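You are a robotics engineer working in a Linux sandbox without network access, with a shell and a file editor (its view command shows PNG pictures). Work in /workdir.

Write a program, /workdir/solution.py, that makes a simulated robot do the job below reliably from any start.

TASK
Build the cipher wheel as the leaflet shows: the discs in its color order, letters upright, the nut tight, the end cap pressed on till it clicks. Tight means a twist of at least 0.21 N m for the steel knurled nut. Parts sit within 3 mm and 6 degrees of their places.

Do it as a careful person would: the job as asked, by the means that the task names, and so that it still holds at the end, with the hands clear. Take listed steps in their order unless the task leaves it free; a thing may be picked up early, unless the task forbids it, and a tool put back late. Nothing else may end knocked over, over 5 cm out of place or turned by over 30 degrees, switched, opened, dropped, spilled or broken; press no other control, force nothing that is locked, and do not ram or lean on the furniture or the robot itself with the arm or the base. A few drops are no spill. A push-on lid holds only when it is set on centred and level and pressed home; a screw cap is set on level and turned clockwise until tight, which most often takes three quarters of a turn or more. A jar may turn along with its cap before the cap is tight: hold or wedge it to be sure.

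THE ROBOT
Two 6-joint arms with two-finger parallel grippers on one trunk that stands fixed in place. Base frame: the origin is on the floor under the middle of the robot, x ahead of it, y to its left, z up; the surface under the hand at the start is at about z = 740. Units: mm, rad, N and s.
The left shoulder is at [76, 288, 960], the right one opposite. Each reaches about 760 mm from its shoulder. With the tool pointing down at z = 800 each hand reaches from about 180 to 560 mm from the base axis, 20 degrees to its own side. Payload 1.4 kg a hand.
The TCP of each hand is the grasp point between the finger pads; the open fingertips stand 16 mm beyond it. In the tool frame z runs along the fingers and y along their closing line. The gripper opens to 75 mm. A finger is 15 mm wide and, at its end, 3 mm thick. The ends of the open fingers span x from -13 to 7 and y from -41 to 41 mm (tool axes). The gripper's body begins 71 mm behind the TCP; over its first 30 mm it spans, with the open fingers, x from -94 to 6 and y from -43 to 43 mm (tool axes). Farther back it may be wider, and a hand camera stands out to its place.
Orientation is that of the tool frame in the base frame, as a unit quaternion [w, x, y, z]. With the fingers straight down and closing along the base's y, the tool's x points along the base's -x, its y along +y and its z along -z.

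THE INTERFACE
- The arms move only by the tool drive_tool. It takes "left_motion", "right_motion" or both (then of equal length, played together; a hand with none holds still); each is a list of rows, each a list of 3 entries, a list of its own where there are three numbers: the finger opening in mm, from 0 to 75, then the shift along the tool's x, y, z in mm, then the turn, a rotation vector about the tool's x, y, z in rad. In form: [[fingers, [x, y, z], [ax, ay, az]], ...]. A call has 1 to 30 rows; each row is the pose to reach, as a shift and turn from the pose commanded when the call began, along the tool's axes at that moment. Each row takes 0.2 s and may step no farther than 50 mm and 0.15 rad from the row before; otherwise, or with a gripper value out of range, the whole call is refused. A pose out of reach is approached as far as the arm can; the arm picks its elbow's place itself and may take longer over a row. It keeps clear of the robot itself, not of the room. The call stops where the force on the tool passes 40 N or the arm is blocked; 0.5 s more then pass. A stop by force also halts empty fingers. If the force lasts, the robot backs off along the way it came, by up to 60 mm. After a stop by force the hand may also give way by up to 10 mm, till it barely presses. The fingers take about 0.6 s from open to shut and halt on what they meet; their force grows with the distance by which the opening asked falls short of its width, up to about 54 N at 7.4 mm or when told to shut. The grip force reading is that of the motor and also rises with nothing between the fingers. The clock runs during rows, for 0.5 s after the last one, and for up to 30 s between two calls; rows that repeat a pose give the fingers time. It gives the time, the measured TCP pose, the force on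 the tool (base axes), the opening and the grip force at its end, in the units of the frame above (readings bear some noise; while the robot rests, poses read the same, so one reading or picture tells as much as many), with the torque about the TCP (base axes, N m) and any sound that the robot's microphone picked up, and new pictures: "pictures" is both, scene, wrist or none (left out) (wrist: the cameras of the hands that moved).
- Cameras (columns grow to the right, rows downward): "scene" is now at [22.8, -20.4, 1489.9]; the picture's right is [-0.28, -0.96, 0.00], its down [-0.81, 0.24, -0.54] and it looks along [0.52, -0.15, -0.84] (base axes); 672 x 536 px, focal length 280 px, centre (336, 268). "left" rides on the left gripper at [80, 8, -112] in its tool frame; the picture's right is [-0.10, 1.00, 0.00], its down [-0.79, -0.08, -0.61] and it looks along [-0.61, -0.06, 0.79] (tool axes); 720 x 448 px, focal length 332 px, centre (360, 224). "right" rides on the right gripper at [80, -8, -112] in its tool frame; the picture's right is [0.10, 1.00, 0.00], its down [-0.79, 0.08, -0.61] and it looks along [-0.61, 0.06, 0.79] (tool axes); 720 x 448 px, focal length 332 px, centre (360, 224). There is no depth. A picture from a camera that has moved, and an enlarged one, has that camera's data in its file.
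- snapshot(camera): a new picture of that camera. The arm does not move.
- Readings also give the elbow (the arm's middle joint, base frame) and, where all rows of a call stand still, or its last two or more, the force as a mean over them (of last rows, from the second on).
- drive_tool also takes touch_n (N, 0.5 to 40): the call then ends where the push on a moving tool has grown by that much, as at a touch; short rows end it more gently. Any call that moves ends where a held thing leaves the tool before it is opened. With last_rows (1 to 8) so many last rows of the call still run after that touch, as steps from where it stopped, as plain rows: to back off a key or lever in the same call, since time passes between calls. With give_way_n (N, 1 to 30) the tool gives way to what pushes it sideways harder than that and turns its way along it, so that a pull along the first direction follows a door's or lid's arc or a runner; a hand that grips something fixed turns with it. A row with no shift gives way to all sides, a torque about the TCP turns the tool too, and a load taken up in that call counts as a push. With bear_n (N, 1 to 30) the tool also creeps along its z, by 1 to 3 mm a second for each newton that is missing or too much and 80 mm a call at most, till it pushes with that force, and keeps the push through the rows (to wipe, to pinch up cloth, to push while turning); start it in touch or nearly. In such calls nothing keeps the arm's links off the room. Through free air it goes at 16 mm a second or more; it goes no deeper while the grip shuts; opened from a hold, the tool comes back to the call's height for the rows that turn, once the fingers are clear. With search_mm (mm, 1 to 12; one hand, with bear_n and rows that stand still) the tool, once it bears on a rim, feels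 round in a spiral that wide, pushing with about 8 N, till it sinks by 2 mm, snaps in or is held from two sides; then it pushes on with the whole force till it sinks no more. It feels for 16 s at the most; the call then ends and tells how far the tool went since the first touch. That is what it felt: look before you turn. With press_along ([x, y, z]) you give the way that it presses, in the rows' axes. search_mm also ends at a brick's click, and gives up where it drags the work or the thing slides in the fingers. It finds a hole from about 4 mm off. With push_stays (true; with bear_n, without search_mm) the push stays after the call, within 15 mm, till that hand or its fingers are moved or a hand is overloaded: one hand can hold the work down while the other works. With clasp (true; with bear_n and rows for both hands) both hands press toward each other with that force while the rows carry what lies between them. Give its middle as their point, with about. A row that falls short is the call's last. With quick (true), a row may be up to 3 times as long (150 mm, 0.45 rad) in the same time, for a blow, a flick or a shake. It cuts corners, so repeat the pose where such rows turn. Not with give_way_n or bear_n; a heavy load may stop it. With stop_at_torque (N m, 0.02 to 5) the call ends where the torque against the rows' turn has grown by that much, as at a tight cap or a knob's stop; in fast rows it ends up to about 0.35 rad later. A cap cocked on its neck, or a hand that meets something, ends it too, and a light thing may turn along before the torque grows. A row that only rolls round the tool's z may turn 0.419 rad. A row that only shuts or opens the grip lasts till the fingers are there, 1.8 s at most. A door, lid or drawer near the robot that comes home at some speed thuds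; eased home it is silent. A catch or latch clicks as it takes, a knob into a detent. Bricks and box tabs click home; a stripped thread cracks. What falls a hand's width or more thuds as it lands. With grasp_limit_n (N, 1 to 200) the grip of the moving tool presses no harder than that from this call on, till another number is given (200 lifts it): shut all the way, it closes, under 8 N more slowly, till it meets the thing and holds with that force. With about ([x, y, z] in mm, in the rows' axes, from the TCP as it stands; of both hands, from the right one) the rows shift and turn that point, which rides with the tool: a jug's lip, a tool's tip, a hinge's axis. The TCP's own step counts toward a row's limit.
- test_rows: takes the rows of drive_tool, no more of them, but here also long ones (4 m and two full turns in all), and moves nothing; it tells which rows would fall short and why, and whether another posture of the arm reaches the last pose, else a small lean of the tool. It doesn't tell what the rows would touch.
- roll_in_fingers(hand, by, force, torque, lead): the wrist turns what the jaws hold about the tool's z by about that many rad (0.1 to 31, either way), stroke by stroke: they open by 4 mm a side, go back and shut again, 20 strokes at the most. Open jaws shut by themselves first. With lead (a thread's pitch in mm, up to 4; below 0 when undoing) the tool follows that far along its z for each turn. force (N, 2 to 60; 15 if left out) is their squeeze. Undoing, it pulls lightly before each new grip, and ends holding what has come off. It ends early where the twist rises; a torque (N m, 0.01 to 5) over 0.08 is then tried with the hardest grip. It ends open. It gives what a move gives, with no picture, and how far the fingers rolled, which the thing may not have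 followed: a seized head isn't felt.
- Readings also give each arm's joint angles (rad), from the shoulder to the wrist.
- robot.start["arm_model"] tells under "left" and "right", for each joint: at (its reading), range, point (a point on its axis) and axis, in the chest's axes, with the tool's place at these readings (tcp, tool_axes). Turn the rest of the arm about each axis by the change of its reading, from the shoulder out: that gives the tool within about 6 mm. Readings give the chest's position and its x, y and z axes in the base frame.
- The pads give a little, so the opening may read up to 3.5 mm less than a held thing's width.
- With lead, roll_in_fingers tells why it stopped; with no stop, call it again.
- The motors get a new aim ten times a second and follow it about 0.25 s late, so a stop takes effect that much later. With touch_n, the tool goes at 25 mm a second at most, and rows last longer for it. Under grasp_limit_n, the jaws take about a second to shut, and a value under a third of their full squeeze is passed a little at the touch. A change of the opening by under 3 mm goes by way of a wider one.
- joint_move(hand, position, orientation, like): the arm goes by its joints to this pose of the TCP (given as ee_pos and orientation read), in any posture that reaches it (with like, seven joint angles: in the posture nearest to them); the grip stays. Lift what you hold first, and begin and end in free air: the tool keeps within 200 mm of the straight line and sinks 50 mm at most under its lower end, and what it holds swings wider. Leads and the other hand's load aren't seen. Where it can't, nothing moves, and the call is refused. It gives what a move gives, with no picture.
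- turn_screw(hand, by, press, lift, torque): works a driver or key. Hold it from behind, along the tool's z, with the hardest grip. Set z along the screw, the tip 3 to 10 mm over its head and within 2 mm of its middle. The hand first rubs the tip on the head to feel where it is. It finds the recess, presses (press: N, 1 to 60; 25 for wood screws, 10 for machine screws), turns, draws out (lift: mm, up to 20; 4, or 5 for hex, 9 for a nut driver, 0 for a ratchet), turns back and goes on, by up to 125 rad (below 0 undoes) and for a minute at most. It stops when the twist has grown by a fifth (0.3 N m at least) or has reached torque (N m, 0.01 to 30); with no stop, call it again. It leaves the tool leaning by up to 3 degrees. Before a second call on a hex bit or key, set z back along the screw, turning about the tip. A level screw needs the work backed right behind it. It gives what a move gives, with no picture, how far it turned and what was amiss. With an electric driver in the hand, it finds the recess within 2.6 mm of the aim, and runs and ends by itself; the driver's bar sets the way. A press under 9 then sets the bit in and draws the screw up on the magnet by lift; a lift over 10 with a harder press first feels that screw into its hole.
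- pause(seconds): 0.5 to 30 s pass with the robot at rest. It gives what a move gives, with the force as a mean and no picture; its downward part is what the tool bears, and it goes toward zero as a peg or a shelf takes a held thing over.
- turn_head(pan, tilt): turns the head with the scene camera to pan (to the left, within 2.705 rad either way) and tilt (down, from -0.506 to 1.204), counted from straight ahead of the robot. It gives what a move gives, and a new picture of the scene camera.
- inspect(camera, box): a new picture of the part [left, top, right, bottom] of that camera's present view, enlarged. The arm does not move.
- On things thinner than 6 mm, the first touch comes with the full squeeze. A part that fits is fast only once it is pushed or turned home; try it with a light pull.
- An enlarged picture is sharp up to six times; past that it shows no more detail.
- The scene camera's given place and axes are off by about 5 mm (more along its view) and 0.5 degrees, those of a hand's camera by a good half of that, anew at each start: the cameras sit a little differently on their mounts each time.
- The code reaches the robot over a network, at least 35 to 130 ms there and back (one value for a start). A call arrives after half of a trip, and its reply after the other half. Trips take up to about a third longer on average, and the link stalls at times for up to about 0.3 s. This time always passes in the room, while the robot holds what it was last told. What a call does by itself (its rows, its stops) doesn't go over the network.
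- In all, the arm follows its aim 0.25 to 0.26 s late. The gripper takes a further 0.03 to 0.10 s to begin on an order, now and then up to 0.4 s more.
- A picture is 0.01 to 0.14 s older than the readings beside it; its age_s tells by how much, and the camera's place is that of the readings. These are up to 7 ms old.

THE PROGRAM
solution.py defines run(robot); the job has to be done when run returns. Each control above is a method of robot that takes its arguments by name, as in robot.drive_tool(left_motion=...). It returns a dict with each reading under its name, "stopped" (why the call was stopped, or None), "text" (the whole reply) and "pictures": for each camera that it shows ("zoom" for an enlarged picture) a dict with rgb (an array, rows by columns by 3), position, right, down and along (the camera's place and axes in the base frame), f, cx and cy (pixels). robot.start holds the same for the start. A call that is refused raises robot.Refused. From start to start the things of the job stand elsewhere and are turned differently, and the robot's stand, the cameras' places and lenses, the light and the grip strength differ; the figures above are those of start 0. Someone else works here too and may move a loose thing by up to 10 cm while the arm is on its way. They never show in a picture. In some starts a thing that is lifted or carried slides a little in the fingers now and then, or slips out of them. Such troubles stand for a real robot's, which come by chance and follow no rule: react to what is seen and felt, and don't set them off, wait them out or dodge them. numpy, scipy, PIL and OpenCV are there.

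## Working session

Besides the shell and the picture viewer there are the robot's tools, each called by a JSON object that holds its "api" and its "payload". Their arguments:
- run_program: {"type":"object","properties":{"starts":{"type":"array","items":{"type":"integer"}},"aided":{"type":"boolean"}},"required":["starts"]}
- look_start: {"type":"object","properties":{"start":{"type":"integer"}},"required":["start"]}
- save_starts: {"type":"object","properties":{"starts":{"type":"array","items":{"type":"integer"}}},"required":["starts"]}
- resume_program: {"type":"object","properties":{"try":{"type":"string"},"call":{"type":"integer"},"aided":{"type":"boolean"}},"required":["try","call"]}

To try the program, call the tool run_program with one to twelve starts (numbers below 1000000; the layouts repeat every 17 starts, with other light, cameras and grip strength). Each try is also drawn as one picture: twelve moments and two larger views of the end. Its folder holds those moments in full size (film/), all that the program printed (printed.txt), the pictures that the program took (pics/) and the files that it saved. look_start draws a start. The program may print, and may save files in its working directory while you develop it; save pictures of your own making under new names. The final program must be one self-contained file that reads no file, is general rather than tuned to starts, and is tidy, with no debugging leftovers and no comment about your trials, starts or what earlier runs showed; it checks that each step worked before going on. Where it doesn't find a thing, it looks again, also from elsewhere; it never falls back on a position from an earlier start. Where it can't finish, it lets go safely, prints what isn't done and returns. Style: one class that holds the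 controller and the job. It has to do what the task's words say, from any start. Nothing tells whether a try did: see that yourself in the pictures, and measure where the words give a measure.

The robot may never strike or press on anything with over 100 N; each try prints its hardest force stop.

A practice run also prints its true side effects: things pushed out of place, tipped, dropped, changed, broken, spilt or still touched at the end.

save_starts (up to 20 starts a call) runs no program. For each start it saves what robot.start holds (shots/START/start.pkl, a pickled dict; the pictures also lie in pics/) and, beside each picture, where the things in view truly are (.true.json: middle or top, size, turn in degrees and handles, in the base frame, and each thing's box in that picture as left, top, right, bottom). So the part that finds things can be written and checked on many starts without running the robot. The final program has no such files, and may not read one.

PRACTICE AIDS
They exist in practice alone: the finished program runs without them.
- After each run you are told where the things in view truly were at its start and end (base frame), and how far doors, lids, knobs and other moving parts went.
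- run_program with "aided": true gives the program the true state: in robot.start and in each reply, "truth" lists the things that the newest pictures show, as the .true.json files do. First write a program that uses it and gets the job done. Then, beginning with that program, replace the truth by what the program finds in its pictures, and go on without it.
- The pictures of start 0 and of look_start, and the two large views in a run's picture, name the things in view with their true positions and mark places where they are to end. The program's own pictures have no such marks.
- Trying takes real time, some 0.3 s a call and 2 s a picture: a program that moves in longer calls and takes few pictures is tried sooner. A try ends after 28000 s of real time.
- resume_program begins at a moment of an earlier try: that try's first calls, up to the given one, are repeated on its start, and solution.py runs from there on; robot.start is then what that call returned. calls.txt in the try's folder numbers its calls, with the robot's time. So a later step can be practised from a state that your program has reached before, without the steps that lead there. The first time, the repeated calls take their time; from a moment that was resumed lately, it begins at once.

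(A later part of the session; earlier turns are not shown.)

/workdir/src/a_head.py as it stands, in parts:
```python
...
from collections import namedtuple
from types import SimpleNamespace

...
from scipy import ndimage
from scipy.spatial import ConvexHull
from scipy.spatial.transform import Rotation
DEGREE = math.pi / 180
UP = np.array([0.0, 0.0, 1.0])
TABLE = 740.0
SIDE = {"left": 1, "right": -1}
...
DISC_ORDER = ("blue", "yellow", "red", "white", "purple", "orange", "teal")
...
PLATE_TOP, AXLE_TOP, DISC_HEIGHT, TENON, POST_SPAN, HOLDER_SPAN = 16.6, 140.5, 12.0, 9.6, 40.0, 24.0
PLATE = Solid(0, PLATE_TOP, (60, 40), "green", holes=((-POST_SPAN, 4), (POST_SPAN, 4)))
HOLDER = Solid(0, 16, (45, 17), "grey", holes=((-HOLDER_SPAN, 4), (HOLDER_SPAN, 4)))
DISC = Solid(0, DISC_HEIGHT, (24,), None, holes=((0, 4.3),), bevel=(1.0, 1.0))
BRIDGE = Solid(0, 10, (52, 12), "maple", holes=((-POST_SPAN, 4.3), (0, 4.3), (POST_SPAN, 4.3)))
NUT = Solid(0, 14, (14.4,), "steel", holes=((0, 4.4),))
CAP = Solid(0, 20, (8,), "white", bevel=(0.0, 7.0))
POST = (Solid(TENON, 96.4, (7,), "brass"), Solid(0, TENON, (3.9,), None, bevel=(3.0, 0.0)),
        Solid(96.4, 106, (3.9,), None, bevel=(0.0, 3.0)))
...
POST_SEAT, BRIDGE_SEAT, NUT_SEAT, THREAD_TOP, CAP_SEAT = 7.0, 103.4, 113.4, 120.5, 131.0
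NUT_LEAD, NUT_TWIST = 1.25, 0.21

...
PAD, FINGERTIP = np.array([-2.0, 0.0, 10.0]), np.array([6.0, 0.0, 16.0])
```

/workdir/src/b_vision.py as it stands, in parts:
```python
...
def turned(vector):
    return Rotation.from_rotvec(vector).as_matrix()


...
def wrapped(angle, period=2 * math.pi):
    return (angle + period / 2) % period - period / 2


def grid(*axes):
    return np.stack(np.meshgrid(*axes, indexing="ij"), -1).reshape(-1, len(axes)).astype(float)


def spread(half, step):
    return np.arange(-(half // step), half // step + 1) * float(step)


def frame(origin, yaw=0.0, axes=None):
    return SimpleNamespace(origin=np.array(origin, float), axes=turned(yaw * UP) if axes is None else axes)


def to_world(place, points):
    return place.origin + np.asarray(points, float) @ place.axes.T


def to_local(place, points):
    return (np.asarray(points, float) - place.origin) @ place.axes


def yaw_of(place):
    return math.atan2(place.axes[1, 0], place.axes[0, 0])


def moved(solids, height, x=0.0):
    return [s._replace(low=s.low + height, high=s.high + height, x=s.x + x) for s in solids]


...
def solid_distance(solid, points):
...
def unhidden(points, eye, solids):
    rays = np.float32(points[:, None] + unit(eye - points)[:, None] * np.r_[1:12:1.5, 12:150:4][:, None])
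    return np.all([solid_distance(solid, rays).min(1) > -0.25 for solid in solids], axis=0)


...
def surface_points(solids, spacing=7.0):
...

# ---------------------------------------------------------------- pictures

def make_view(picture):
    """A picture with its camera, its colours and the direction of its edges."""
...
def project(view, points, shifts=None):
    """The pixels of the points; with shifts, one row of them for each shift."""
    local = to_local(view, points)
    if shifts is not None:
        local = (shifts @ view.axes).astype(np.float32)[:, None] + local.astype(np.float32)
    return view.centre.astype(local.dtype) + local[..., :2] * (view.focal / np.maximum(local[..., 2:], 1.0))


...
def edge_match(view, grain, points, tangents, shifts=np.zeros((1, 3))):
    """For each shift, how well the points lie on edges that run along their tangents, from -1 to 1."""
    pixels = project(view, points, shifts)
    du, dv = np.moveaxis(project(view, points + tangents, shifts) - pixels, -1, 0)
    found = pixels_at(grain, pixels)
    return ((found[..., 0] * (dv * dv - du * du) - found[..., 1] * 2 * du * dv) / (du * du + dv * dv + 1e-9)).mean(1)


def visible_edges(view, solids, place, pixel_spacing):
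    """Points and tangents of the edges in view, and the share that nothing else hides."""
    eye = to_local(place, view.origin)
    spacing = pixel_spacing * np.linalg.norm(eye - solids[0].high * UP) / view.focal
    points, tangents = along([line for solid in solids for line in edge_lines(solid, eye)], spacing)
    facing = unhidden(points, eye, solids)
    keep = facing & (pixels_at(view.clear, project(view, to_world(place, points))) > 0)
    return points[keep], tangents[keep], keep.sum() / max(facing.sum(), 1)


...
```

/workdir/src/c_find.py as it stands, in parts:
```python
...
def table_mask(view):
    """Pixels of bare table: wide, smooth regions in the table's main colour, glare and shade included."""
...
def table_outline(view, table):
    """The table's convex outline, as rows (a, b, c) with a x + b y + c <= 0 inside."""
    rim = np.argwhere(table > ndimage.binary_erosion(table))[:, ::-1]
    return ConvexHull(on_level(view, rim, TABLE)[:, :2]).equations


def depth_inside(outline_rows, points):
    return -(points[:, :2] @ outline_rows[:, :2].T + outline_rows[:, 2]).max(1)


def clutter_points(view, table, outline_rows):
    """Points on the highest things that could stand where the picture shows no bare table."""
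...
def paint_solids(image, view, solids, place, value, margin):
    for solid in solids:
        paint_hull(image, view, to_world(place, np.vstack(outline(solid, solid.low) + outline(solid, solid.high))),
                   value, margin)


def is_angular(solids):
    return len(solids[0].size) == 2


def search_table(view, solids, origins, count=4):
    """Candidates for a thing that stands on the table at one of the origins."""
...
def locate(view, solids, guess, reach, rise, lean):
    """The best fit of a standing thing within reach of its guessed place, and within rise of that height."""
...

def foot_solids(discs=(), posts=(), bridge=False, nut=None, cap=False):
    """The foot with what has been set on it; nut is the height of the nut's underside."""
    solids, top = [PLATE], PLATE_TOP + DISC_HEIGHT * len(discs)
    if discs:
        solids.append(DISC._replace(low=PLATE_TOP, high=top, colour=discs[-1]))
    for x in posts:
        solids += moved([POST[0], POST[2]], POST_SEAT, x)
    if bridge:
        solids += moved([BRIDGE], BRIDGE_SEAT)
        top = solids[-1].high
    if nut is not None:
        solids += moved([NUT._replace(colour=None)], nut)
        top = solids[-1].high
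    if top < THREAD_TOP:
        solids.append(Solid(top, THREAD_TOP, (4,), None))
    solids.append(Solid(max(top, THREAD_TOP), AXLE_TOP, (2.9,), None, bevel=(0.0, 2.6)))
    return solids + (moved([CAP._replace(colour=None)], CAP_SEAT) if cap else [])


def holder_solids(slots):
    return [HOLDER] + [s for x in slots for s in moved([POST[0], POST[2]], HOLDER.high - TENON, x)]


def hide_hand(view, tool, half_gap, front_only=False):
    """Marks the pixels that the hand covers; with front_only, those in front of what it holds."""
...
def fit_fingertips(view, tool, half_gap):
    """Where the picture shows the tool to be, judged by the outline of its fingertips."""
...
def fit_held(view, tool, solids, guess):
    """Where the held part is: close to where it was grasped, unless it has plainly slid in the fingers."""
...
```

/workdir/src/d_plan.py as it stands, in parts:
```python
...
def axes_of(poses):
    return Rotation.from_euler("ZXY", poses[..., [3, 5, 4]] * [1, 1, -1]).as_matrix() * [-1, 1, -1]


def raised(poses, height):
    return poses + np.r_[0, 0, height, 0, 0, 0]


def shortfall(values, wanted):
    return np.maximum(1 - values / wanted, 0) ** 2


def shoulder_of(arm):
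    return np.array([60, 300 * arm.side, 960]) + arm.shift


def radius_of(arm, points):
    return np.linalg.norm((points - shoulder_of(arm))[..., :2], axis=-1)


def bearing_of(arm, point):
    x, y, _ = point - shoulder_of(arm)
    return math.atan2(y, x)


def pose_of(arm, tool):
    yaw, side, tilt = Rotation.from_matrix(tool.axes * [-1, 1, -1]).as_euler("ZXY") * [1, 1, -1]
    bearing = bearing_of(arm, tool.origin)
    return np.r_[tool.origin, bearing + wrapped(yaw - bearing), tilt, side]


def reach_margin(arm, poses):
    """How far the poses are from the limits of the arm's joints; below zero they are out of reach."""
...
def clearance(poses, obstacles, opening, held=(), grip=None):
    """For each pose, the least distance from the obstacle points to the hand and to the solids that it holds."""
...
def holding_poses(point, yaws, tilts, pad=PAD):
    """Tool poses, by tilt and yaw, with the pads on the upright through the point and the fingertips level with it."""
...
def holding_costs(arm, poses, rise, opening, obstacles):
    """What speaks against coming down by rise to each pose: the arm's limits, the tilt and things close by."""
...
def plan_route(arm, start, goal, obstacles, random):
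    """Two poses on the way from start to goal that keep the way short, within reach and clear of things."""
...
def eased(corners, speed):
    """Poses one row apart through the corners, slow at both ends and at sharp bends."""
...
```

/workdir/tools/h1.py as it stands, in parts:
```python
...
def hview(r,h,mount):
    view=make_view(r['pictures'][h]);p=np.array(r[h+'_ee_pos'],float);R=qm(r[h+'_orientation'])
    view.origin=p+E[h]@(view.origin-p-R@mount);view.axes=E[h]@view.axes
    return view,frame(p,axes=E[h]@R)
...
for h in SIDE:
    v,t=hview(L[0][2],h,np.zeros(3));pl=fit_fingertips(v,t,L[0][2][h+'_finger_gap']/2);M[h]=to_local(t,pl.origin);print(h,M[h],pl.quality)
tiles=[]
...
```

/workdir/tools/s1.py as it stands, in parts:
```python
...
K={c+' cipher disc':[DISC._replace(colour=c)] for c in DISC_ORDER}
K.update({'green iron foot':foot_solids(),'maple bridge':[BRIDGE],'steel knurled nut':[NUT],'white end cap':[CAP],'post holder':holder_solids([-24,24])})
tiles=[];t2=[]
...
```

```bash
cd /workdir && python3 - <<'E'
p='src/b_vision.py';s=open(p).read()
s=s.replace('''def visible_edges(view, solids, place, pixel_spacing):
    """Points and tangents of the edges in view, and the share that nothing else hides."""''','''def visible_edges(view, solids, place, pixel_spacing, others=()):
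    """Points and tangents of the edges in view, and the share of them that lies in the clear picture."""''')
s=s.replace("facing = unhidden(points, eye, solids)","facing = unhidden(points, eye, [*solids, *others])")
open(p,'w').write(s)
p='src/c_find.py';s=open(p).read()
s=s.replace('''def foot_solids(''','''def showing(view, solids, place, others):
    """How well the picture shows the solids at that place, among the others."""
    points, tangents, _ = visible_edges(view, solids, place, 2, others)
    if len(points) < 8:
        return 0.0
    grain = cv2.GaussianBlur(view.grain, (0, 0), 0.8)
    return edge_match(view, grain, to_world(place, points), tangents @ place.axes.T)[0]


def foot_solids(''')
open(p,'w').write(s)
E
cat > src/e_job.py <<'E'


# ---------------------------------------------------------------- the job

TILTS = np.arange(0, 41, 5) * DEGREE
TURNS = np.arange(-180, 180, 10) * DEGREE
SURE = 0.22


def make_thing(name, solids, width=0.0, opening=0.0, tip=0.0, seat=0.0, **more):
    """A thing of the job. It is grasped with the fingertips at the height tip, where it is width wide.

    On the foot it belongs at x; its underside meets the foot at the height entry and ends at seat.
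    """
    usual = {"place": None, "misses": [], "slot": None, "x": 0.0, "entry": AXLE_TOP, "rise": 44, "tilt": 26 * DEGREE}
    return SimpleNamespace(name=name, solids=solids, width=width, opening=opening, tip=tip, seat=seat, **usual | more)


class CipherWheelBuilder:
    def __init__(self, robot):
        self.robot, self.state, self.random = robot, robot.start, np.random.default_rng(0)
        self.arms = [SimpleNamespace(name=name, side=side, lean=np.eye(3), shift=np.zeros(3), mount=np.zeros(3),
                                     opening=75.0, held=None, grip=None, grasp=None, parked=False, known=False)
                     for name, side in SIDE.items()]
        self.foot = make_thing("foot", foot_solids(), 7.8, 50, 85, rise=20)
        self.holder = make_thing("post holder", [])
        self.discs = [make_thing(f"{colour} disc", [DISC._replace(colour=colour)], 47, 66, 2.5,
                                 PLATE_TOP + DISC_HEIGHT * level) for level, colour in enumerate(DISC_ORDER)]
        self.posts = [make_thing(f"{name} post", list(POST), 13, 30, 80, POST_SEAT, entry=PLATE_TOP, tilt=31 * DEGREE,
                                 slot=sign * HOLDER_SPAN, x=sign * POST_SPAN)
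                      for name, sign in (("first", 1), ("second", -1))]
        self.bridge = make_thing("bridge", [BRIDGE], 23, 45, 2, BRIDGE_SEAT)
        self.nut = make_thing("nut", [NUT], 28, 50, 3, THREAD_TOP)
        self.cap = make_thing("end cap", [CAP], 14.4, 40, 5, CAP_SEAT)
        self.built, self.nut_height, self.heard = [], THREAD_TOP, ""
        self.clutter, self.table = np.zeros((0, 3)), None
        self.update_models()

    # ---- the map

    def update_models(self):
        self.holder.solids = holder_solids([post.slot for post in self.posts if post.slot])
        self.foot.solids = foot_solids([disc.solids[0].colour for disc in self.discs if disc in self.built],
                                       [post.x for post in self.posts if post in self.built], self.bridge in self.built,
                                       self.nut_height if self.nut in self.built else None, self.cap in self.built)

    def loose_things(self):
        """The things that stand on the table by themselves, the larger ones first."""
        things = [self.foot, self.holder, self.bridge, *self.discs, self.nut, self.cap]
        return [thing for thing in things if thing not in self.built and all(arm.held is not thing for arm in self.arms)]

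    def place_of(self, part):
        if not part.slot:
            return part.place
        return frame(to_world(self.holder.place, [part.slot, 0, HOLDER.high - TENON]), axes=self.holder.place.axes)

    def seat_of(self, part, height):
        return frame(to_world(self.foot.place, [part.x, 0, height]), axes=self.foot.place.axes)

    def obstacles(self, without=None):
        points = np.vstack([self.clutter] + [to_world(thing.place, surface_points(thing.solids))
                                             for thing in self.loose_things() if thing.place])
        if without is None or self.place_of(without) is None:
            return points
        local = to_local(self.place_of(without), points)
        return points[np.all([solid_distance(solid, local) > 1 for solid in without.solids], axis=0)]

    def vacant(self, origins, thing):
        """Those origins at which the thing would not overlap another one."""
        for other in self.loose_things():
            if other is not thing and other.place:
                distance = solid_distance(other.solids[0], to_local(other.place, origins))
                origins = origins[distance > thing.solids[0].size[-1] - 8]
        return origins

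    def set_place(self, thing, seen, earlier):
        """Stands the thing on the map's table; of two like ends, the same one stays in front."""
        yaw = yaw_of(seen)
        if earlier:
            yaw = yaw_of(earlier) + wrapped(yaw - yaw_of(earlier), math.pi)
        thing.place = frame([*seen.origin[:2], TABLE], yaw)

    # ---- moving

    def tool(self, arm):
        w, x, y, z = self.state[arm.name + "_orientation"]
        return frame(self.state[arm.name + "_ee_pos"] + arm.shift,
                     axes=arm.lean @ Rotation.from_quat([x, y, z, w]).as_matrix())

    def pose(self, arm):
        return pose_of(arm, self.tool(arm))

    def gap(self, arm):
        return self.state[arm.name + "_finger_gap"]

    def held_place(self, arm):
        tool = self.tool(arm)
        return frame(to_world(tool, arm.grip.origin), axes=tool.axes @ arm.grip.axes)

    def drive(self, arm, rows, look=False, **options):
        """Plays the rows (opening, shift, turn) and returns why they were stopped, if they were."""
        rows = [[float(opening), list(map(float, shift)), list(map(float, turn))] for opening, shift, turn in rows]
        self.state = self.robot.drive_tool(**{arm.name + "_motion": rows}, pictures="wrist" if look else "none", **options)
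        self.heard += str(self.state.get("heard") or "")
        arm.opening, arm.parked = rows[-1][0], False
        if arm.held and self.gap(arm) < arm.held.width - 4:
            lost, arm.held = arm.held, None
            raise RuntimeError(f"the {lost.name} has slipped out of the fingers")
        return self.state["stopped"]

    def move(self, arm, *corners, opening=None, then=None, speed=40, look=False, **options):
        """Goes through the poses at that opening; then is the opening to end with."""
        opening = arm.opening if opening is None else opening
        start = self.pose(arm)
        poses = eased(np.array([start, *corners]), speed)
        for first in range(0, len(poses), 18):
            chunk, axes = poses[first:first + 18], axes_of(start)
            turns = Rotation.from_matrix(axes.T @ axes_of(chunk)).as_rotvec()
            rows = [(opening, shift, turn) for shift, turn in zip((chunk - start)[:, :3] @ arm.lean.T @ axes, turns)]
            last = first + 18 >= len(poses)
            if last and (look or then is not None):
                rows.append((opening if then is None else then, *rows[-1][1:]))
            stopped = self.drive(arm, rows, look and last, **options)
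            if stopped:
                raise RuntimeError(f"the {arm.name} arm was stopped on its way ({stopped})")
            start = chunk[-1]

    def travel(self, arm, goal, opening=None, look=True):
        for other in self.arms:
            if other is not arm:
                self.park(other)
        self.go_round(arm, goal, opening, look)

    def go_round(self, arm, goal, opening, look):
        vias = plan_route(arm, self.pose(arm), goal, self.obstacles(), self.random)
        self.move(arm, *vias, goal, opening=opening, look=look)

    def park(self, arm):
        """Takes the hand to its side, out of the head's view; with no map yet, close by the shoulder."""
        if arm.parked:
            return
        corners = [np.r_[shoulder_of(arm) + [radius * math.cos(yaw), radius * math.sin(yaw), -10], yaw, 0, 0]
                   for radius, yaw in zip([170] * 4, np.linspace(bearing_of(arm, self.tool(arm).origin),
                                                                 arm.side * 55 * DEGREE, 4))]
        if self.table is None:
            self.move(arm, *corners)
        else:
            self.go_round(arm, corners[-1], None, False)
        arm.parked = True

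    def feel_down(self, arm, depth, force, look=False):
        """Lowers the tool by depth at the most, and tells whether it has touched something."""
        down = self.tool(arm).axes.T @ arm.lean @ -UP
        steps = np.linspace(0, depth, min(30, math.ceil(max(depth, 1) / 5)) + 1)[1:]
        return bool(self.drive(arm, [(arm.opening, down * step, np.zeros(3)) for step in steps], look, touch_n=force))

    def set_fingers(self, arm, opening, look=False, **options):
        self.drive(arm, [(opening, np.zeros(3), np.zeros(3))], look, **options)

    # ---- looking

    def survey(self):
        """Finds the loose things and the clutter around them with the head camera."""
        for arm in self.arms:
            self.park(arm)
        self.state = self.robot.turn_head(pan=0.0, tilt=1.08)
        wide = make_view(self.state["pictures"]["scene"])
        bare = table_mask(wide)
        self.table = table_outline(wide, bare)
        origins = grid(np.arange(180, 720, 3), spread(540, 3), [TABLE])
        origins = origins[depth_inside(self.table, origins) > -5]
        views = [self.zoom(wide, [420, y, TABLE]) for y in (260, -170)]
        earlier = [(thing, thing.place) for thing in self.loose_things()]
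        for thing, _ in earlier:
            thing.place = None
        for thing, place in earlier:
            found = [seen for view in views for seen in search_table(view, thing.solids, self.vacant(origins, thing))]
            for seen in found:
                seen.match *= 0.7 ** sum(np.linalg.norm((seen.origin - miss)[:2]) < 20 for miss in thing.misses)
            best = max(found, key=lambda seen: seen.match, default=None)
            if best and best.match > SURE:
                self.set_place(thing, best, place)
                paint_solids(bare, wide, thing.solids, thing.place, 1, 3)
                for view in views:
                    paint_solids(view.clear, view, thing.solids, best, 0, 1)
        self.clutter = clutter_points(wide, bare, self.table)

    def zoom(self, wide, point, factor=3.2):
        size = np.array(wide.clear.shape[::-1])
        middle = np.clip(project(wide, np.array(point, float)), size / factor / 2, size - size / factor / 2)
        box = [int(value) for value in np.r_[middle - size / factor / 2, middle + size / factor / 2]]
        return make_view(self.robot.inspect(camera="scene", box=box)["pictures"]["zoom"])

    def hand_view(self, arm):
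        """The hand camera's picture, set right for the arm's errors, with the hand and its load marked as hidden."""
        view, tool = self.plain_hand_view(arm)
        if arm.held:
            hide_hand(view, tool, self.gap(arm) / 2, front_only=True)
            guess = frame(to_world(tool, arm.grasp.origin), axes=tool.axes @ arm.grasp.axes)
            seen = fit_held(view, tool, arm.held.solids, guess)
            arm.grip = frame(to_local(tool, seen.origin), axes=tool.axes.T @ seen.axes)
            if seen.slid:
                arm.grasp = arm.grip
            paint_solids(view.clear, view, arm.held.solids, seen, 0, 2)
        hide_hand(view, tool, self.gap(arm) / 2)
        return view

    def plain_hand_view(self, arm):
        pictures = self.state["pictures"]
        if arm.name not in pictures:
            pictures.update(self.robot.snapshot(camera=arm.name)["pictures"])
        view, tool = make_view(pictures[arm.name]), self.tool(arm)
        view.origin = tool.origin + arm.lean @ (view.origin - self.state[arm.name + "_ee_pos"]) - tool.axes @ arm.mount
        view.axes = arm.lean @ view.axes
        return view, tool

    def sight(self, arm, thing, reach, rise=4.0):
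        """Measures a standing thing with the hand camera, looking wider if it has been moved. Returns the view."""
        view = self.hand_view(arm)
        lean = (1.5 if thing is self.foot else 0.7) * DEGREE
        seen = locate(view, thing.solids, thing.place, reach, rise, lean)
        if seen.match < 1.5 * SURE:
            origins = self.vacant(thing.place.origin + grid(spread(135, 3), spread(135, 3), [0]), thing)
            for start in search_table(view, thing.solids, origins, 2):
                self.set_place(start, start, thing.place)
                seen = max(seen, locate(view, thing.solids, start.place, 6, 4, lean), key=lambda place: place.match)
        if seen.match < SURE:
            thing.misses.append(thing.place.origin)
            raise RuntimeError(f"the {thing.name} is not where it was seen")
        self.level(arm, view, seen, turned(np.cross(seen.axes[:, 2], UP)) if thing is self.foot else np.eye(3))
        self.set_place(thing, seen, thing.place)
        return view

    def level(self, arm, view, seen, turn):
        """Corrects the arm's lean by turn, and its height so that what it has seen stands on the table."""
        pivot = self.tool(arm).origin
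        rise = (TABLE - (pivot + turn @ (seen.origin - pivot))[2]) * UP
        for place in (view, seen):
            place.origin, place.axes = pivot + turn @ (place.origin - pivot) + rise, turn @ place.axes
        arm.lean, arm.shift = turn @ arm.lean, arm.shift + rise

    def viewpoint(self, arm, point, unrest=0.0):
        """A pose from which the hand camera sees the point; unrest varies the choice."""
        poses = holding_poses(point + 160 * UP, bearing_of(arm, point) + TURNS[12:25], TILTS)
        poses[:, :2] -= (50 + 200 * poses[:, 4:5]) * np.c_[np.cos(poses[:, 3]), np.sin(poses[:, 3])]
        costs = holding_costs(arm, poses, -15, 75, self.obstacles())
        return poses[np.argmin(costs + unrest * self.random.random(len(costs)))]

    def calibrate(self, arm):
        """Learns from the fingertips and the foot how far the hand and its camera are from their readings."""
        for attempt in range(3):
            self.travel(arm, self.viewpoint(arm, self.foot.place.origin, 3 * attempt), 75)
            arm.mount = np.zeros(3)
            view, tool = self.plain_hand_view(arm)
            tips = fit_fingertips(view, tool, self.gap(arm) / 2)
            arm.mount = to_local(tool, tips.origin)
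            view = self.hand_view(arm)
            plate = locate(view, [PLATE], self.foot.place, 45, 16, 4 * DEGREE)
            seen = locate(view, self.foot.solids, plate, 8, 8, 3 * DEGREE)
            if tips.quality > 0.5 and seen.match > 1.5 * SURE:
                self.level(arm, view, seen, self.foot.place.axes @ seen.axes.T)
                arm.shift, arm.known = arm.shift + self.foot.place.origin - seen.origin, True
                return
        raise RuntimeError(f"the {arm.name} camera does not show the foot and the fingertips")

    # ---- choosing hand and pose

    def holds(self, arm, part, place, rise, opening):
        """The poses in which the arm could hold the part at that place, and their costs, by tilt and yaw."""
        yaws = yaw_of(place) + (np.array([0, math.pi]) if part is self.bridge else TURNS)
        bearing = bearing_of(arm, place.origin)
        poses = holding_poses(place.origin + part.tip * UP, bearing + wrapped(yaws - bearing), TILTS)
        costs = holding_costs(arm, poses, rise, opening, self.obstacles(part))
        return poses.reshape(len(TILTS), -1, 6), costs.reshape(len(TILTS), -1)

    def plan_transfer(self, part, target, rise, most_tilt):
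        """The best arm, and its poses to take the part and to bring it to the target; None if there is none."""
        best = SimpleNamespace(cost=np.inf)
        for arm in self.arms:
            take_poses, take = self.holds(arm, part, self.place_of(part), part.rise, part.opening)
            put_poses, put = self.holds(arm, part, target, rise, part.width + 12)
            costs = take[:, :, None] + put[:, None, :] + 0.5 * arm.parked
            costs[TILTS > most_tilt] = np.inf
            if part is self.foot:
                costs[:, ~np.eye(len(TURNS), dtype=bool)] = np.inf
            tilt, i, j = np.unravel_index(costs.argmin(), costs.shape)
            if costs.min() < best.cost:
                best = SimpleNamespace(cost=costs.min(), arm=arm, take=take_poses[tilt, i], put=put_poses[tilt, j])
        return best if best.cost < np.inf else None

    def plan_assembly(self, part):
        lowest = max(part.seat, DISC_RELEASE) if part in self.discs else part.seat
        return self.plan_transfer(part, self.seat_of(part, lowest), part.entry + 18 - lowest, part.tilt)

    def free_spots(self, part, carrier, site):
        """Free places for the part from where it can be taken to the foot's site, the best first."""
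        spots = grid(np.arange(200, 560, 10), np.arange(-340, 440, 10), [TABLE])
        size, builder = np.hypot(*(part.solids[0].size + (0,))[:2]), min(self.arms, key=lambda a: radius_of(a, site.origin))
        taken = np.vstack([self.obstacles(part), to_world(site, surface_points(self.foot.solids))])
        room = cKDTree(taken[:, :2]).query(spots[:, :2])[0] - size
        costs = 10 * shortfall(room, 40) + 10 * shortfall(depth_inside(self.table, spots) - size, 40)
        costs += np.maximum(radius_of(carrier, spots) - 490, 0) / 20 + np.maximum(radius_of(builder, spots) - 450, 0) / 20
        costs += np.linalg.norm(spots - self.tool(carrier).origin, axis=1) / 1000
        return spots[np.argsort(costs)]

    def plan_site(self):
        """The place for the foot from which the arms reach it and the parts best, and the parts that are in its way."""
        here = self.foot.place
        sites = np.vstack([here.origin, grid(np.arange(280, 520, 10), spread(200, 10), [TABLE])])
        radii = np.array([radius_of(arm, sites) for arm in self.arms])
        costs = np.linalg.norm(sites - here.origin, axis=1) / 150 + 2.0 * (np.arange(len(sites)) > 0)
        costs += (np.maximum(radii - 470, 0) / 80).sum(0) + 20 * (radii.min(0) > 505)
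        plate = PLATE._replace(high=200)
        blocking = {}
        for thing in self.loose_things()[1:]:
            points = to_world(thing.place, surface_points(thing.solids[:1]))
            room = solid_distance(plate, (points - sites[:, None]) @ here.axes).min(1)
            direct = np.any([(radius < 520) & (radius_of(arm, thing.place.origin) < 575)
                             for arm, radius in zip(self.arms, radii)], axis=0)
            blocking[thing.name] = room < 14
            if thing is self.holder:
                costs[1:] += 100 * shortfall(room[1:], 40)
                costs += 20 * ~direct
            else:
                costs += 1.5 * (blocking[thing.name] | ~direct)
        fixed = self.clutter[self.clutter[:, 2] < TABLE + 20]
        room = cKDTree(fixed[:, :2]).query(sites[1:, :2])[0] - math.hypot(*PLATE.size)
        costs[1:] += 10 * shortfall(room, 20) + 100 * shortfall(depth_inside(self.table, sites[1:]), 90)
        best = costs.argmin()
        return frame(sites[best], axes=here.axes), [t for t in self.loose_things()[2:] if best and blocking[t.name][best]]

    # ---- handling

    def take(self, part, planner):
        """Grasps and lifts the part as the planner says, planning anew if it lies elsewhere. Returns the plan."""
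        for _ in range(4):
            plan = planner()
            if plan is None:
                return None
            arm, before = plan.arm, self.place_of(part)
            self.travel(arm, raised(plan.take, part.rise), part.opening)
            self.sight(arm, self.holder if part.slot else part, 18)
            if np.linalg.norm(self.place_of(part).origin - before.origin) < 15:
                self.grasp(arm, part, plan.take)
                return plan
        raise RuntimeError(f"the {part.name} does not stay in its place")

    def grasp_pose(self, part, planned):
        place, yaw = self.place_of(part), planned[3]
        if part is self.bridge:
            yaw += wrapped(yaw_of(place) - yaw, math.pi)
        return holding_poses(place.origin + part.tip * UP, [yaw], [planned[4]])[0]

    def grasp(self, arm, part, planned):
        above = min(max(solid.high for solid in part.solids) - part.tip + 8, part.rise)
        self.move(arm, raised(self.grasp_pose(part, planned), above))
        flat = part.tip < 10
        for force in (4, 8):
            height = to_world(self.tool(arm), FINGERTIP)[2] - TABLE
            touched = self.feel_down(arm, height + 8 if flat else height - part.tip, force, look=True)
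            height = to_world(self.tool(arm), FINGERTIP)[2] - TABLE
            if height < (6 if flat else part.tip + 6):
                break
        else:
            raise RuntimeError(f"the fingers do not get down beside the {part.name}")
        if flat and touched:
            arm.shift = arm.shift - height * UP
        self.sight(arm, self.holder if part.slot else part, 5, 0.5 if flat and touched else 3)
        step = self.grasp_pose(part, planned) - self.pose(arm)
        if np.linalg.norm(step[:2]) > 12:
            raise RuntimeError(f"the {part.name} has been moved")
        self.move(arm, self.pose(arm) + step * [1, 1, 1, 1, 0, 0] + np.r_[0, 0, flat, 0, 0, 0], then=0, grasp_limit_n=200)
        if abs(self.gap(arm) - part.width) > 2.5:
            raise RuntimeError(f"the fingers have not closed on the {part.name}")
        tool, place = self.tool(arm), self.place_of(part)
        arm.grip = arm.grasp = frame(to_local(tool, place.origin) * [1, 0, 1], axes=tool.axes.T @ place.axes)
        arm.held, part.slot, part.last_place, part.place = part, None, place, None
        self.update_models()
        self.move(arm, raised(self.pose(arm), 42 if part is self.foot else 28), speed=15)

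    def carrying_pose(self, arm, target, yaw):
        """The tool pose near that yaw which has the held part upright at the target."""
        turn = yaw + math.pi / 2 - math.atan2(arm.grip.axes[1, 1], arm.grip.axes[1, 0])
        if is_angular(arm.held.solids):
            turn += wrapped(yaw_of(target) - turn, math.pi)
        axes = turned(turn * UP) @ arm.grip.axes.T
        return pose_of(arm, frame(target.origin - axes @ arm.grip.origin, axes=axes))

    def release(self, arm, rise):
        part, arm.held = arm.held, None
        self.set_fingers(arm, part.width + (10 if part in self.posts else 16))
        self.move(arm, raised(self.pose(arm), rise), speed=25, look=True)

    def put_down(self, arm, target, yaw):
        part = arm.held
        self.travel(arm, self.carrying_pose(arm, frame(target.origin + 30 * UP, axes=target.axes), yaw), look=False)
        for force in (10, 14) if part is self.foot else (4, 8):
            self.feel_down(arm, self.held_place(arm).origin[2] - TABLE + 14, force)
            if self.held_place(arm).origin[2] < TABLE + 8:
                break
        else:
            raise RuntimeError(f"something is under the {part.name}")
        self.set_place(part, self.held_place(arm), None)
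        self.release(arm, part.rise)
        self.sight(arm, part, 12)

    def relay(self, part, site):
        """Moves a part to a free place that is handy for the foot's site."""
        def planner():
            carrier = min(self.arms, key=lambda arm: radius_of(arm, part.place.origin))
            for spot in self.free_spots(part, carrier, site)[:60:10]:
                target = frame(spot, bearing_of(carrier, spot))
                plan = self.plan_transfer(part, target, part.rise, TILTS[-1])
                if plan:
                    plan.target = target
                    return plan
            raise RuntimeError(f"the {part.name} is out of reach")

        plan = self.take(part, planner)
        self.put_down(plan.arm, plan.target, plan.put[3])

    def line_up(self, arm, part, yaw):
        """Brings the held part, by eye, just above where it goes in."""
        for look in range(6):
            self.sight(arm, self.foot, 6 if look else 14)
            target, here = self.seat_of(part, part.entry + 6), self.pose(arm)
            step = self.carrying_pose(arm, target, yaw) - here
            if abs(step[3:] * [is_angular(part.solids), 1, 1]).max() < (1.5 + 0.5 * look) * DEGREE:
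                step = np.r_[target.origin - self.held_place(arm).origin, 0, 0, 0]
                if -4 < step[2] < 2.5:
                    step[2] = 0
                    if np.linalg.norm(step) < 0.8 + 0.15 * look:
                        return
            self.move(arm, here + step, speed=20, look=True)

    def lower_in(self, arm, part):
        """Lowers the held part by feel, and tells whether it has gone in."""
        lowest = max(part.seat, DISC_RELEASE) if part in self.discs else part.seat
        for force in (5, 9, None, 9):
            if force:
                self.feel_down(arm, self.held_place(arm).origin[2] - TABLE - lowest + (lowest == part.seat) * 6, force)
            else:
                down = self.tool(arm).axes.T @ -UP
                self.drive(arm, [(0, np.zeros(3), np.zeros(3))] * 3, bear_n=8, search_mm=5, press_along=down.tolist())
            if force and self.held_place(arm).origin[2] < TABLE + lowest + 4:
                return True
        return False

    def press_cap(self, arm):
        for force in (14, 22, 30):
            if self.heard:
                return
            self.feel_down(arm, force + 10, force)
        if not self.heard:
            raise RuntimeError("the end cap does not click")

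    # ---- the steps

    def get_ready(self):
        """Calibrates both hands and sets the foot where they reach it."""
        for arm in self.arms:
            if not arm.known:
                self.calibrate(arm)
        site, in_the_way = self.plan_site()
        for part in in_the_way:
            self.relay(part, site)
        if np.linalg.norm(site.origin - self.foot.place.origin) > 10:
            plan = self.take(self.foot, lambda: self.plan_transfer(
                self.foot, frame(site.origin, axes=self.foot.place.axes), 40, TILTS[-1]))
            if plan is None:
                raise RuntimeError("the foot is out of reach")
            self.put_down(plan.arm, site, plan.put[3])

    def add(self, part):
        if part in self.posts and not any(post in self.built for post in self.posts):
            self.order_posts()
        plan = self.take(part, lambda: self.plan_assembly(part))
        if plan is None and not part.slot:
            self.relay(part, self.foot.place)
            plan = self.take(part, lambda: self.plan_assembly(part))
        if plan is None:
            raise RuntimeError(f"no hand reaches both the {part.name} and the foot")
        arm, self.heard = plan.arm, ""
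        for _ in range(3):
            self.travel(arm, self.carrying_pose(arm, self.seat_of(part, part.entry + 18), plan.put[3]))
            self.line_up(arm, part, plan.put[3])
            if self.lower_in(arm, part):
                break
            self.move(arm, raised(self.pose(arm), TABLE + part.entry + 10 - self.held_place(arm).origin[2]), speed=15)
        else:
            raise RuntimeError(f"the {part.name} does not go on")
        if part is self.cap:
            self.press_cap(arm)
        rise = min(44, TABLE + part.entry + 18 - self.held_place(arm).origin[2]) if part not in self.posts else 40
        self.built.append(part)
        self.update_models()
        self.release(arm, rise)
        view = self.sight(arm, self.foot, 8)
        showing(view, moved(part.solids, part.seat, part.x), self.foot.place, self.foot.solids)

    def order_posts(self):
        """The first post is the nearer one in the holder and goes into the farther hole."""
        arm = min(self.arms, key=lambda arm: radius_of(arm, self.holder.place.origin))
        first, second = self.posts
        if first.slot and second.slot:
            if radius_of(arm, self.place_of(first).origin) > radius_of(arm, self.place_of(second).origin):
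                first.slot, second.slot = second.slot, first.slot
        if radius_of(arm, self.seat_of(first, 0).origin) < radius_of(arm, self.seat_of(second, 0).origin):
            first.x, second.x = second.x, first.x

    def stroke_poses(self, yaws, tilt):
        return holding_poses(self.foot.place.origin + (NUT_SEAT + 5) * UP, yaws, [tilt], PAD * UP)

    def plan_strokes(self):
        """The arm, tilt and range of yaws that turn the nut fastest."""
        best = SimpleNamespace(time=np.inf)
        obstacles = self.obstacles(self.foot)
        for arm in self.arms:
            yaws = bearing_of(arm, self.foot.place.origin) + spread(100, 5) * DEGREE
            for tilt in TILTS[:7]:
                poses = self.stroke_poses(yaws, tilt)
                runs, count = ndimage.label((reach_margin(arm, poses) > 5) & (clearance(poses, obstacles, 44) > 8))
                for run in range(1, count + 1):
                    span = yaws[runs == run]
                    time = 3.5 / (np.ptp(span) + 1e-3) + (2.8 if tilt else 1.0) + tilt + 0.1 * arm.parked
                    if time < best.time and np.ptp(span) > 0.5:
                        best = SimpleNamespace(time=time, arm=arm, tilt=tilt, first=span[-1], last=span[0])
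        if best.time == np.inf:
            raise RuntimeError("no hand can turn the nut")
        return best

    def turn_about_axle(self, plan, angle, opening, step=None, **options):
        axis = self.tool(plan.arm).axes.T @ UP if plan.tilt else -UP
        step = step or (0.14 if plan.tilt else 0.4)
        angles = np.linspace(0, angle, math.ceil(abs(angle) / step) + 1)[1:]
        rows = [(opening, np.zeros(3), np.zeros(3))] + [(opening, np.zeros(3), axis * a) for a in angles]
        return self.drive(plan.arm, rows, about=(PAD * UP).tolist(), **options)

    def twist(self, arm):
        return float(np.dot(self.state[arm.name + "_moment"], UP))

    def tighten(self):
        """Runs the nut down in strokes with a light grip, then twists it tight with a hard one."""
        plan = self.plan_strokes()
        arm = plan.arm
        poses = holding_poses(self.foot.place.origin + (NUT_SEAT + 5) * UP,
                              np.linspace(plan.last, plan.first, 9), TILTS[:7], PAD * UP)
        entry = poses[holding_costs(arm, poses, 30, 44, self.obstacles(self.foot)).argmin()]
        self.travel(arm, raised(entry, 30), 50)
        self.sight(arm, self.foot, 14)
        self.move(arm, self.stroke_poses([entry[3]], entry[4])[0], speed=15)
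        self.move(arm, self.stroke_poses([entry[3]], plan.tilt)[0], speed=25, look=True)
        total = 0.0
        while total < 10 * 2 * math.pi:
            self.turn_about_axle(plan, plan.first - self.pose(arm)[3], 44, look=True)
            self.sight(arm, self.foot, 6)
            self.move(arm, self.stroke_poses([plan.first], plan.tilt)[0])
            stopped = self.turn_about_axle(plan, plan.last - plan.first, 0, grasp_limit_n=12, stop_at_torque=0.12)
            total += plan.first - self.pose(arm)[3]
            self.nut_height = max(NUT_SEAT, THREAD_TOP - NUT_LEAD * total / (2 * math.pi))
            self.update_models()
            if stopped and self.twist_tight(plan):
                self.nut_height = NUT_SEAT
                self.update_models()
                self.set_fingers(arm, 44)
                self.move(arm, self.stroke_poses([self.pose(arm)[3]], entry[4])[0], speed=25)
                return
        raise RuntimeError("the nut does not get tight")

    def twist_tight(self, plan):
        arm = plan.arm
        self.turn_about_axle(plan, max(0.01, plan.last + 1.0 - self.pose(arm)[3]), 44)
        self.set_fingers(arm, 0, grasp_limit_n=200)
        for _ in range(16):
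            if self.pose(arm)[3] < plan.last:
                break
            axis = self.tool(arm).axes.T @ UP
            self.drive(arm, [(0, np.zeros(3), -0.05 * axis)] * 4, about=(PAD * UP).tolist())
            if self.twist(arm) > 0.32:
                return True
        return False

    def let_go(self):
        """Frees both hands, setting down what they hold."""
        for arm in self.arms:
            if arm.held:
                part = arm.held
                spot = self.free_spots(part, arm, self.foot.place or part.last_place)[0]
                self.put_down(arm, frame(spot, bearing_of(arm, spot)), bearing_of(arm, spot))
            elif not arm.parked:
                self.set_fingers(arm, max(arm.opening, self.gap(arm) + 12))
                self.move(arm, raised(self.pose(arm), 25), speed=15)

    def build(self):
        steps = [("set the foot within reach", self.get_ready)]
        steps += [(f"put on the {part.name}", partial(self.add, part))
                  for part in (*self.discs, *self.posts, self.bridge, self.nut)]
        steps += [("tighten the nut", self.tighten), ("press on the end cap", partial(self.add, self.cap))]
        setbacks, surveyed = 0, False
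        while steps and setbacks < 2:
            try:
                if not surveyed:
                    self.let_go() if self.table is not None else None
                    self.survey()
                    surveyed = True
                steps[0][1]()
                steps, setbacks = steps[1:], 0
            except (RuntimeError, self.robot.Refused) as trouble:
                print(f"Trying to {steps[0][0]}: {trouble}.")
                setbacks, surveyed = setbacks + 1, False
        for arm in self.arms:
            self.park(arm)
        print("Not done: " + "; ".join(title for title, _ in steps) + "." if steps else "The cipher wheel is built.")


def run(robot):
    CipherWheelBuilder(robot).build()
E
python3 - <<'E'
p='/workdir/src/a_head.py';s=open(p).read()
s=s.replace("from types import","from functools import partial\nfrom types import").replace("import ConvexHull","import ConvexHull, cKDTree")
s=s.replace("NUT_LEAD, NUT_TWIST","# The axle would meet the palm if a disc were carried lower; from here it slides down.\nDISC_RELEASE = 66.0\nNUT_LEAD, NUT_TWIST")
open(p,'w').write(s)
E
```

```text
(no output)
```

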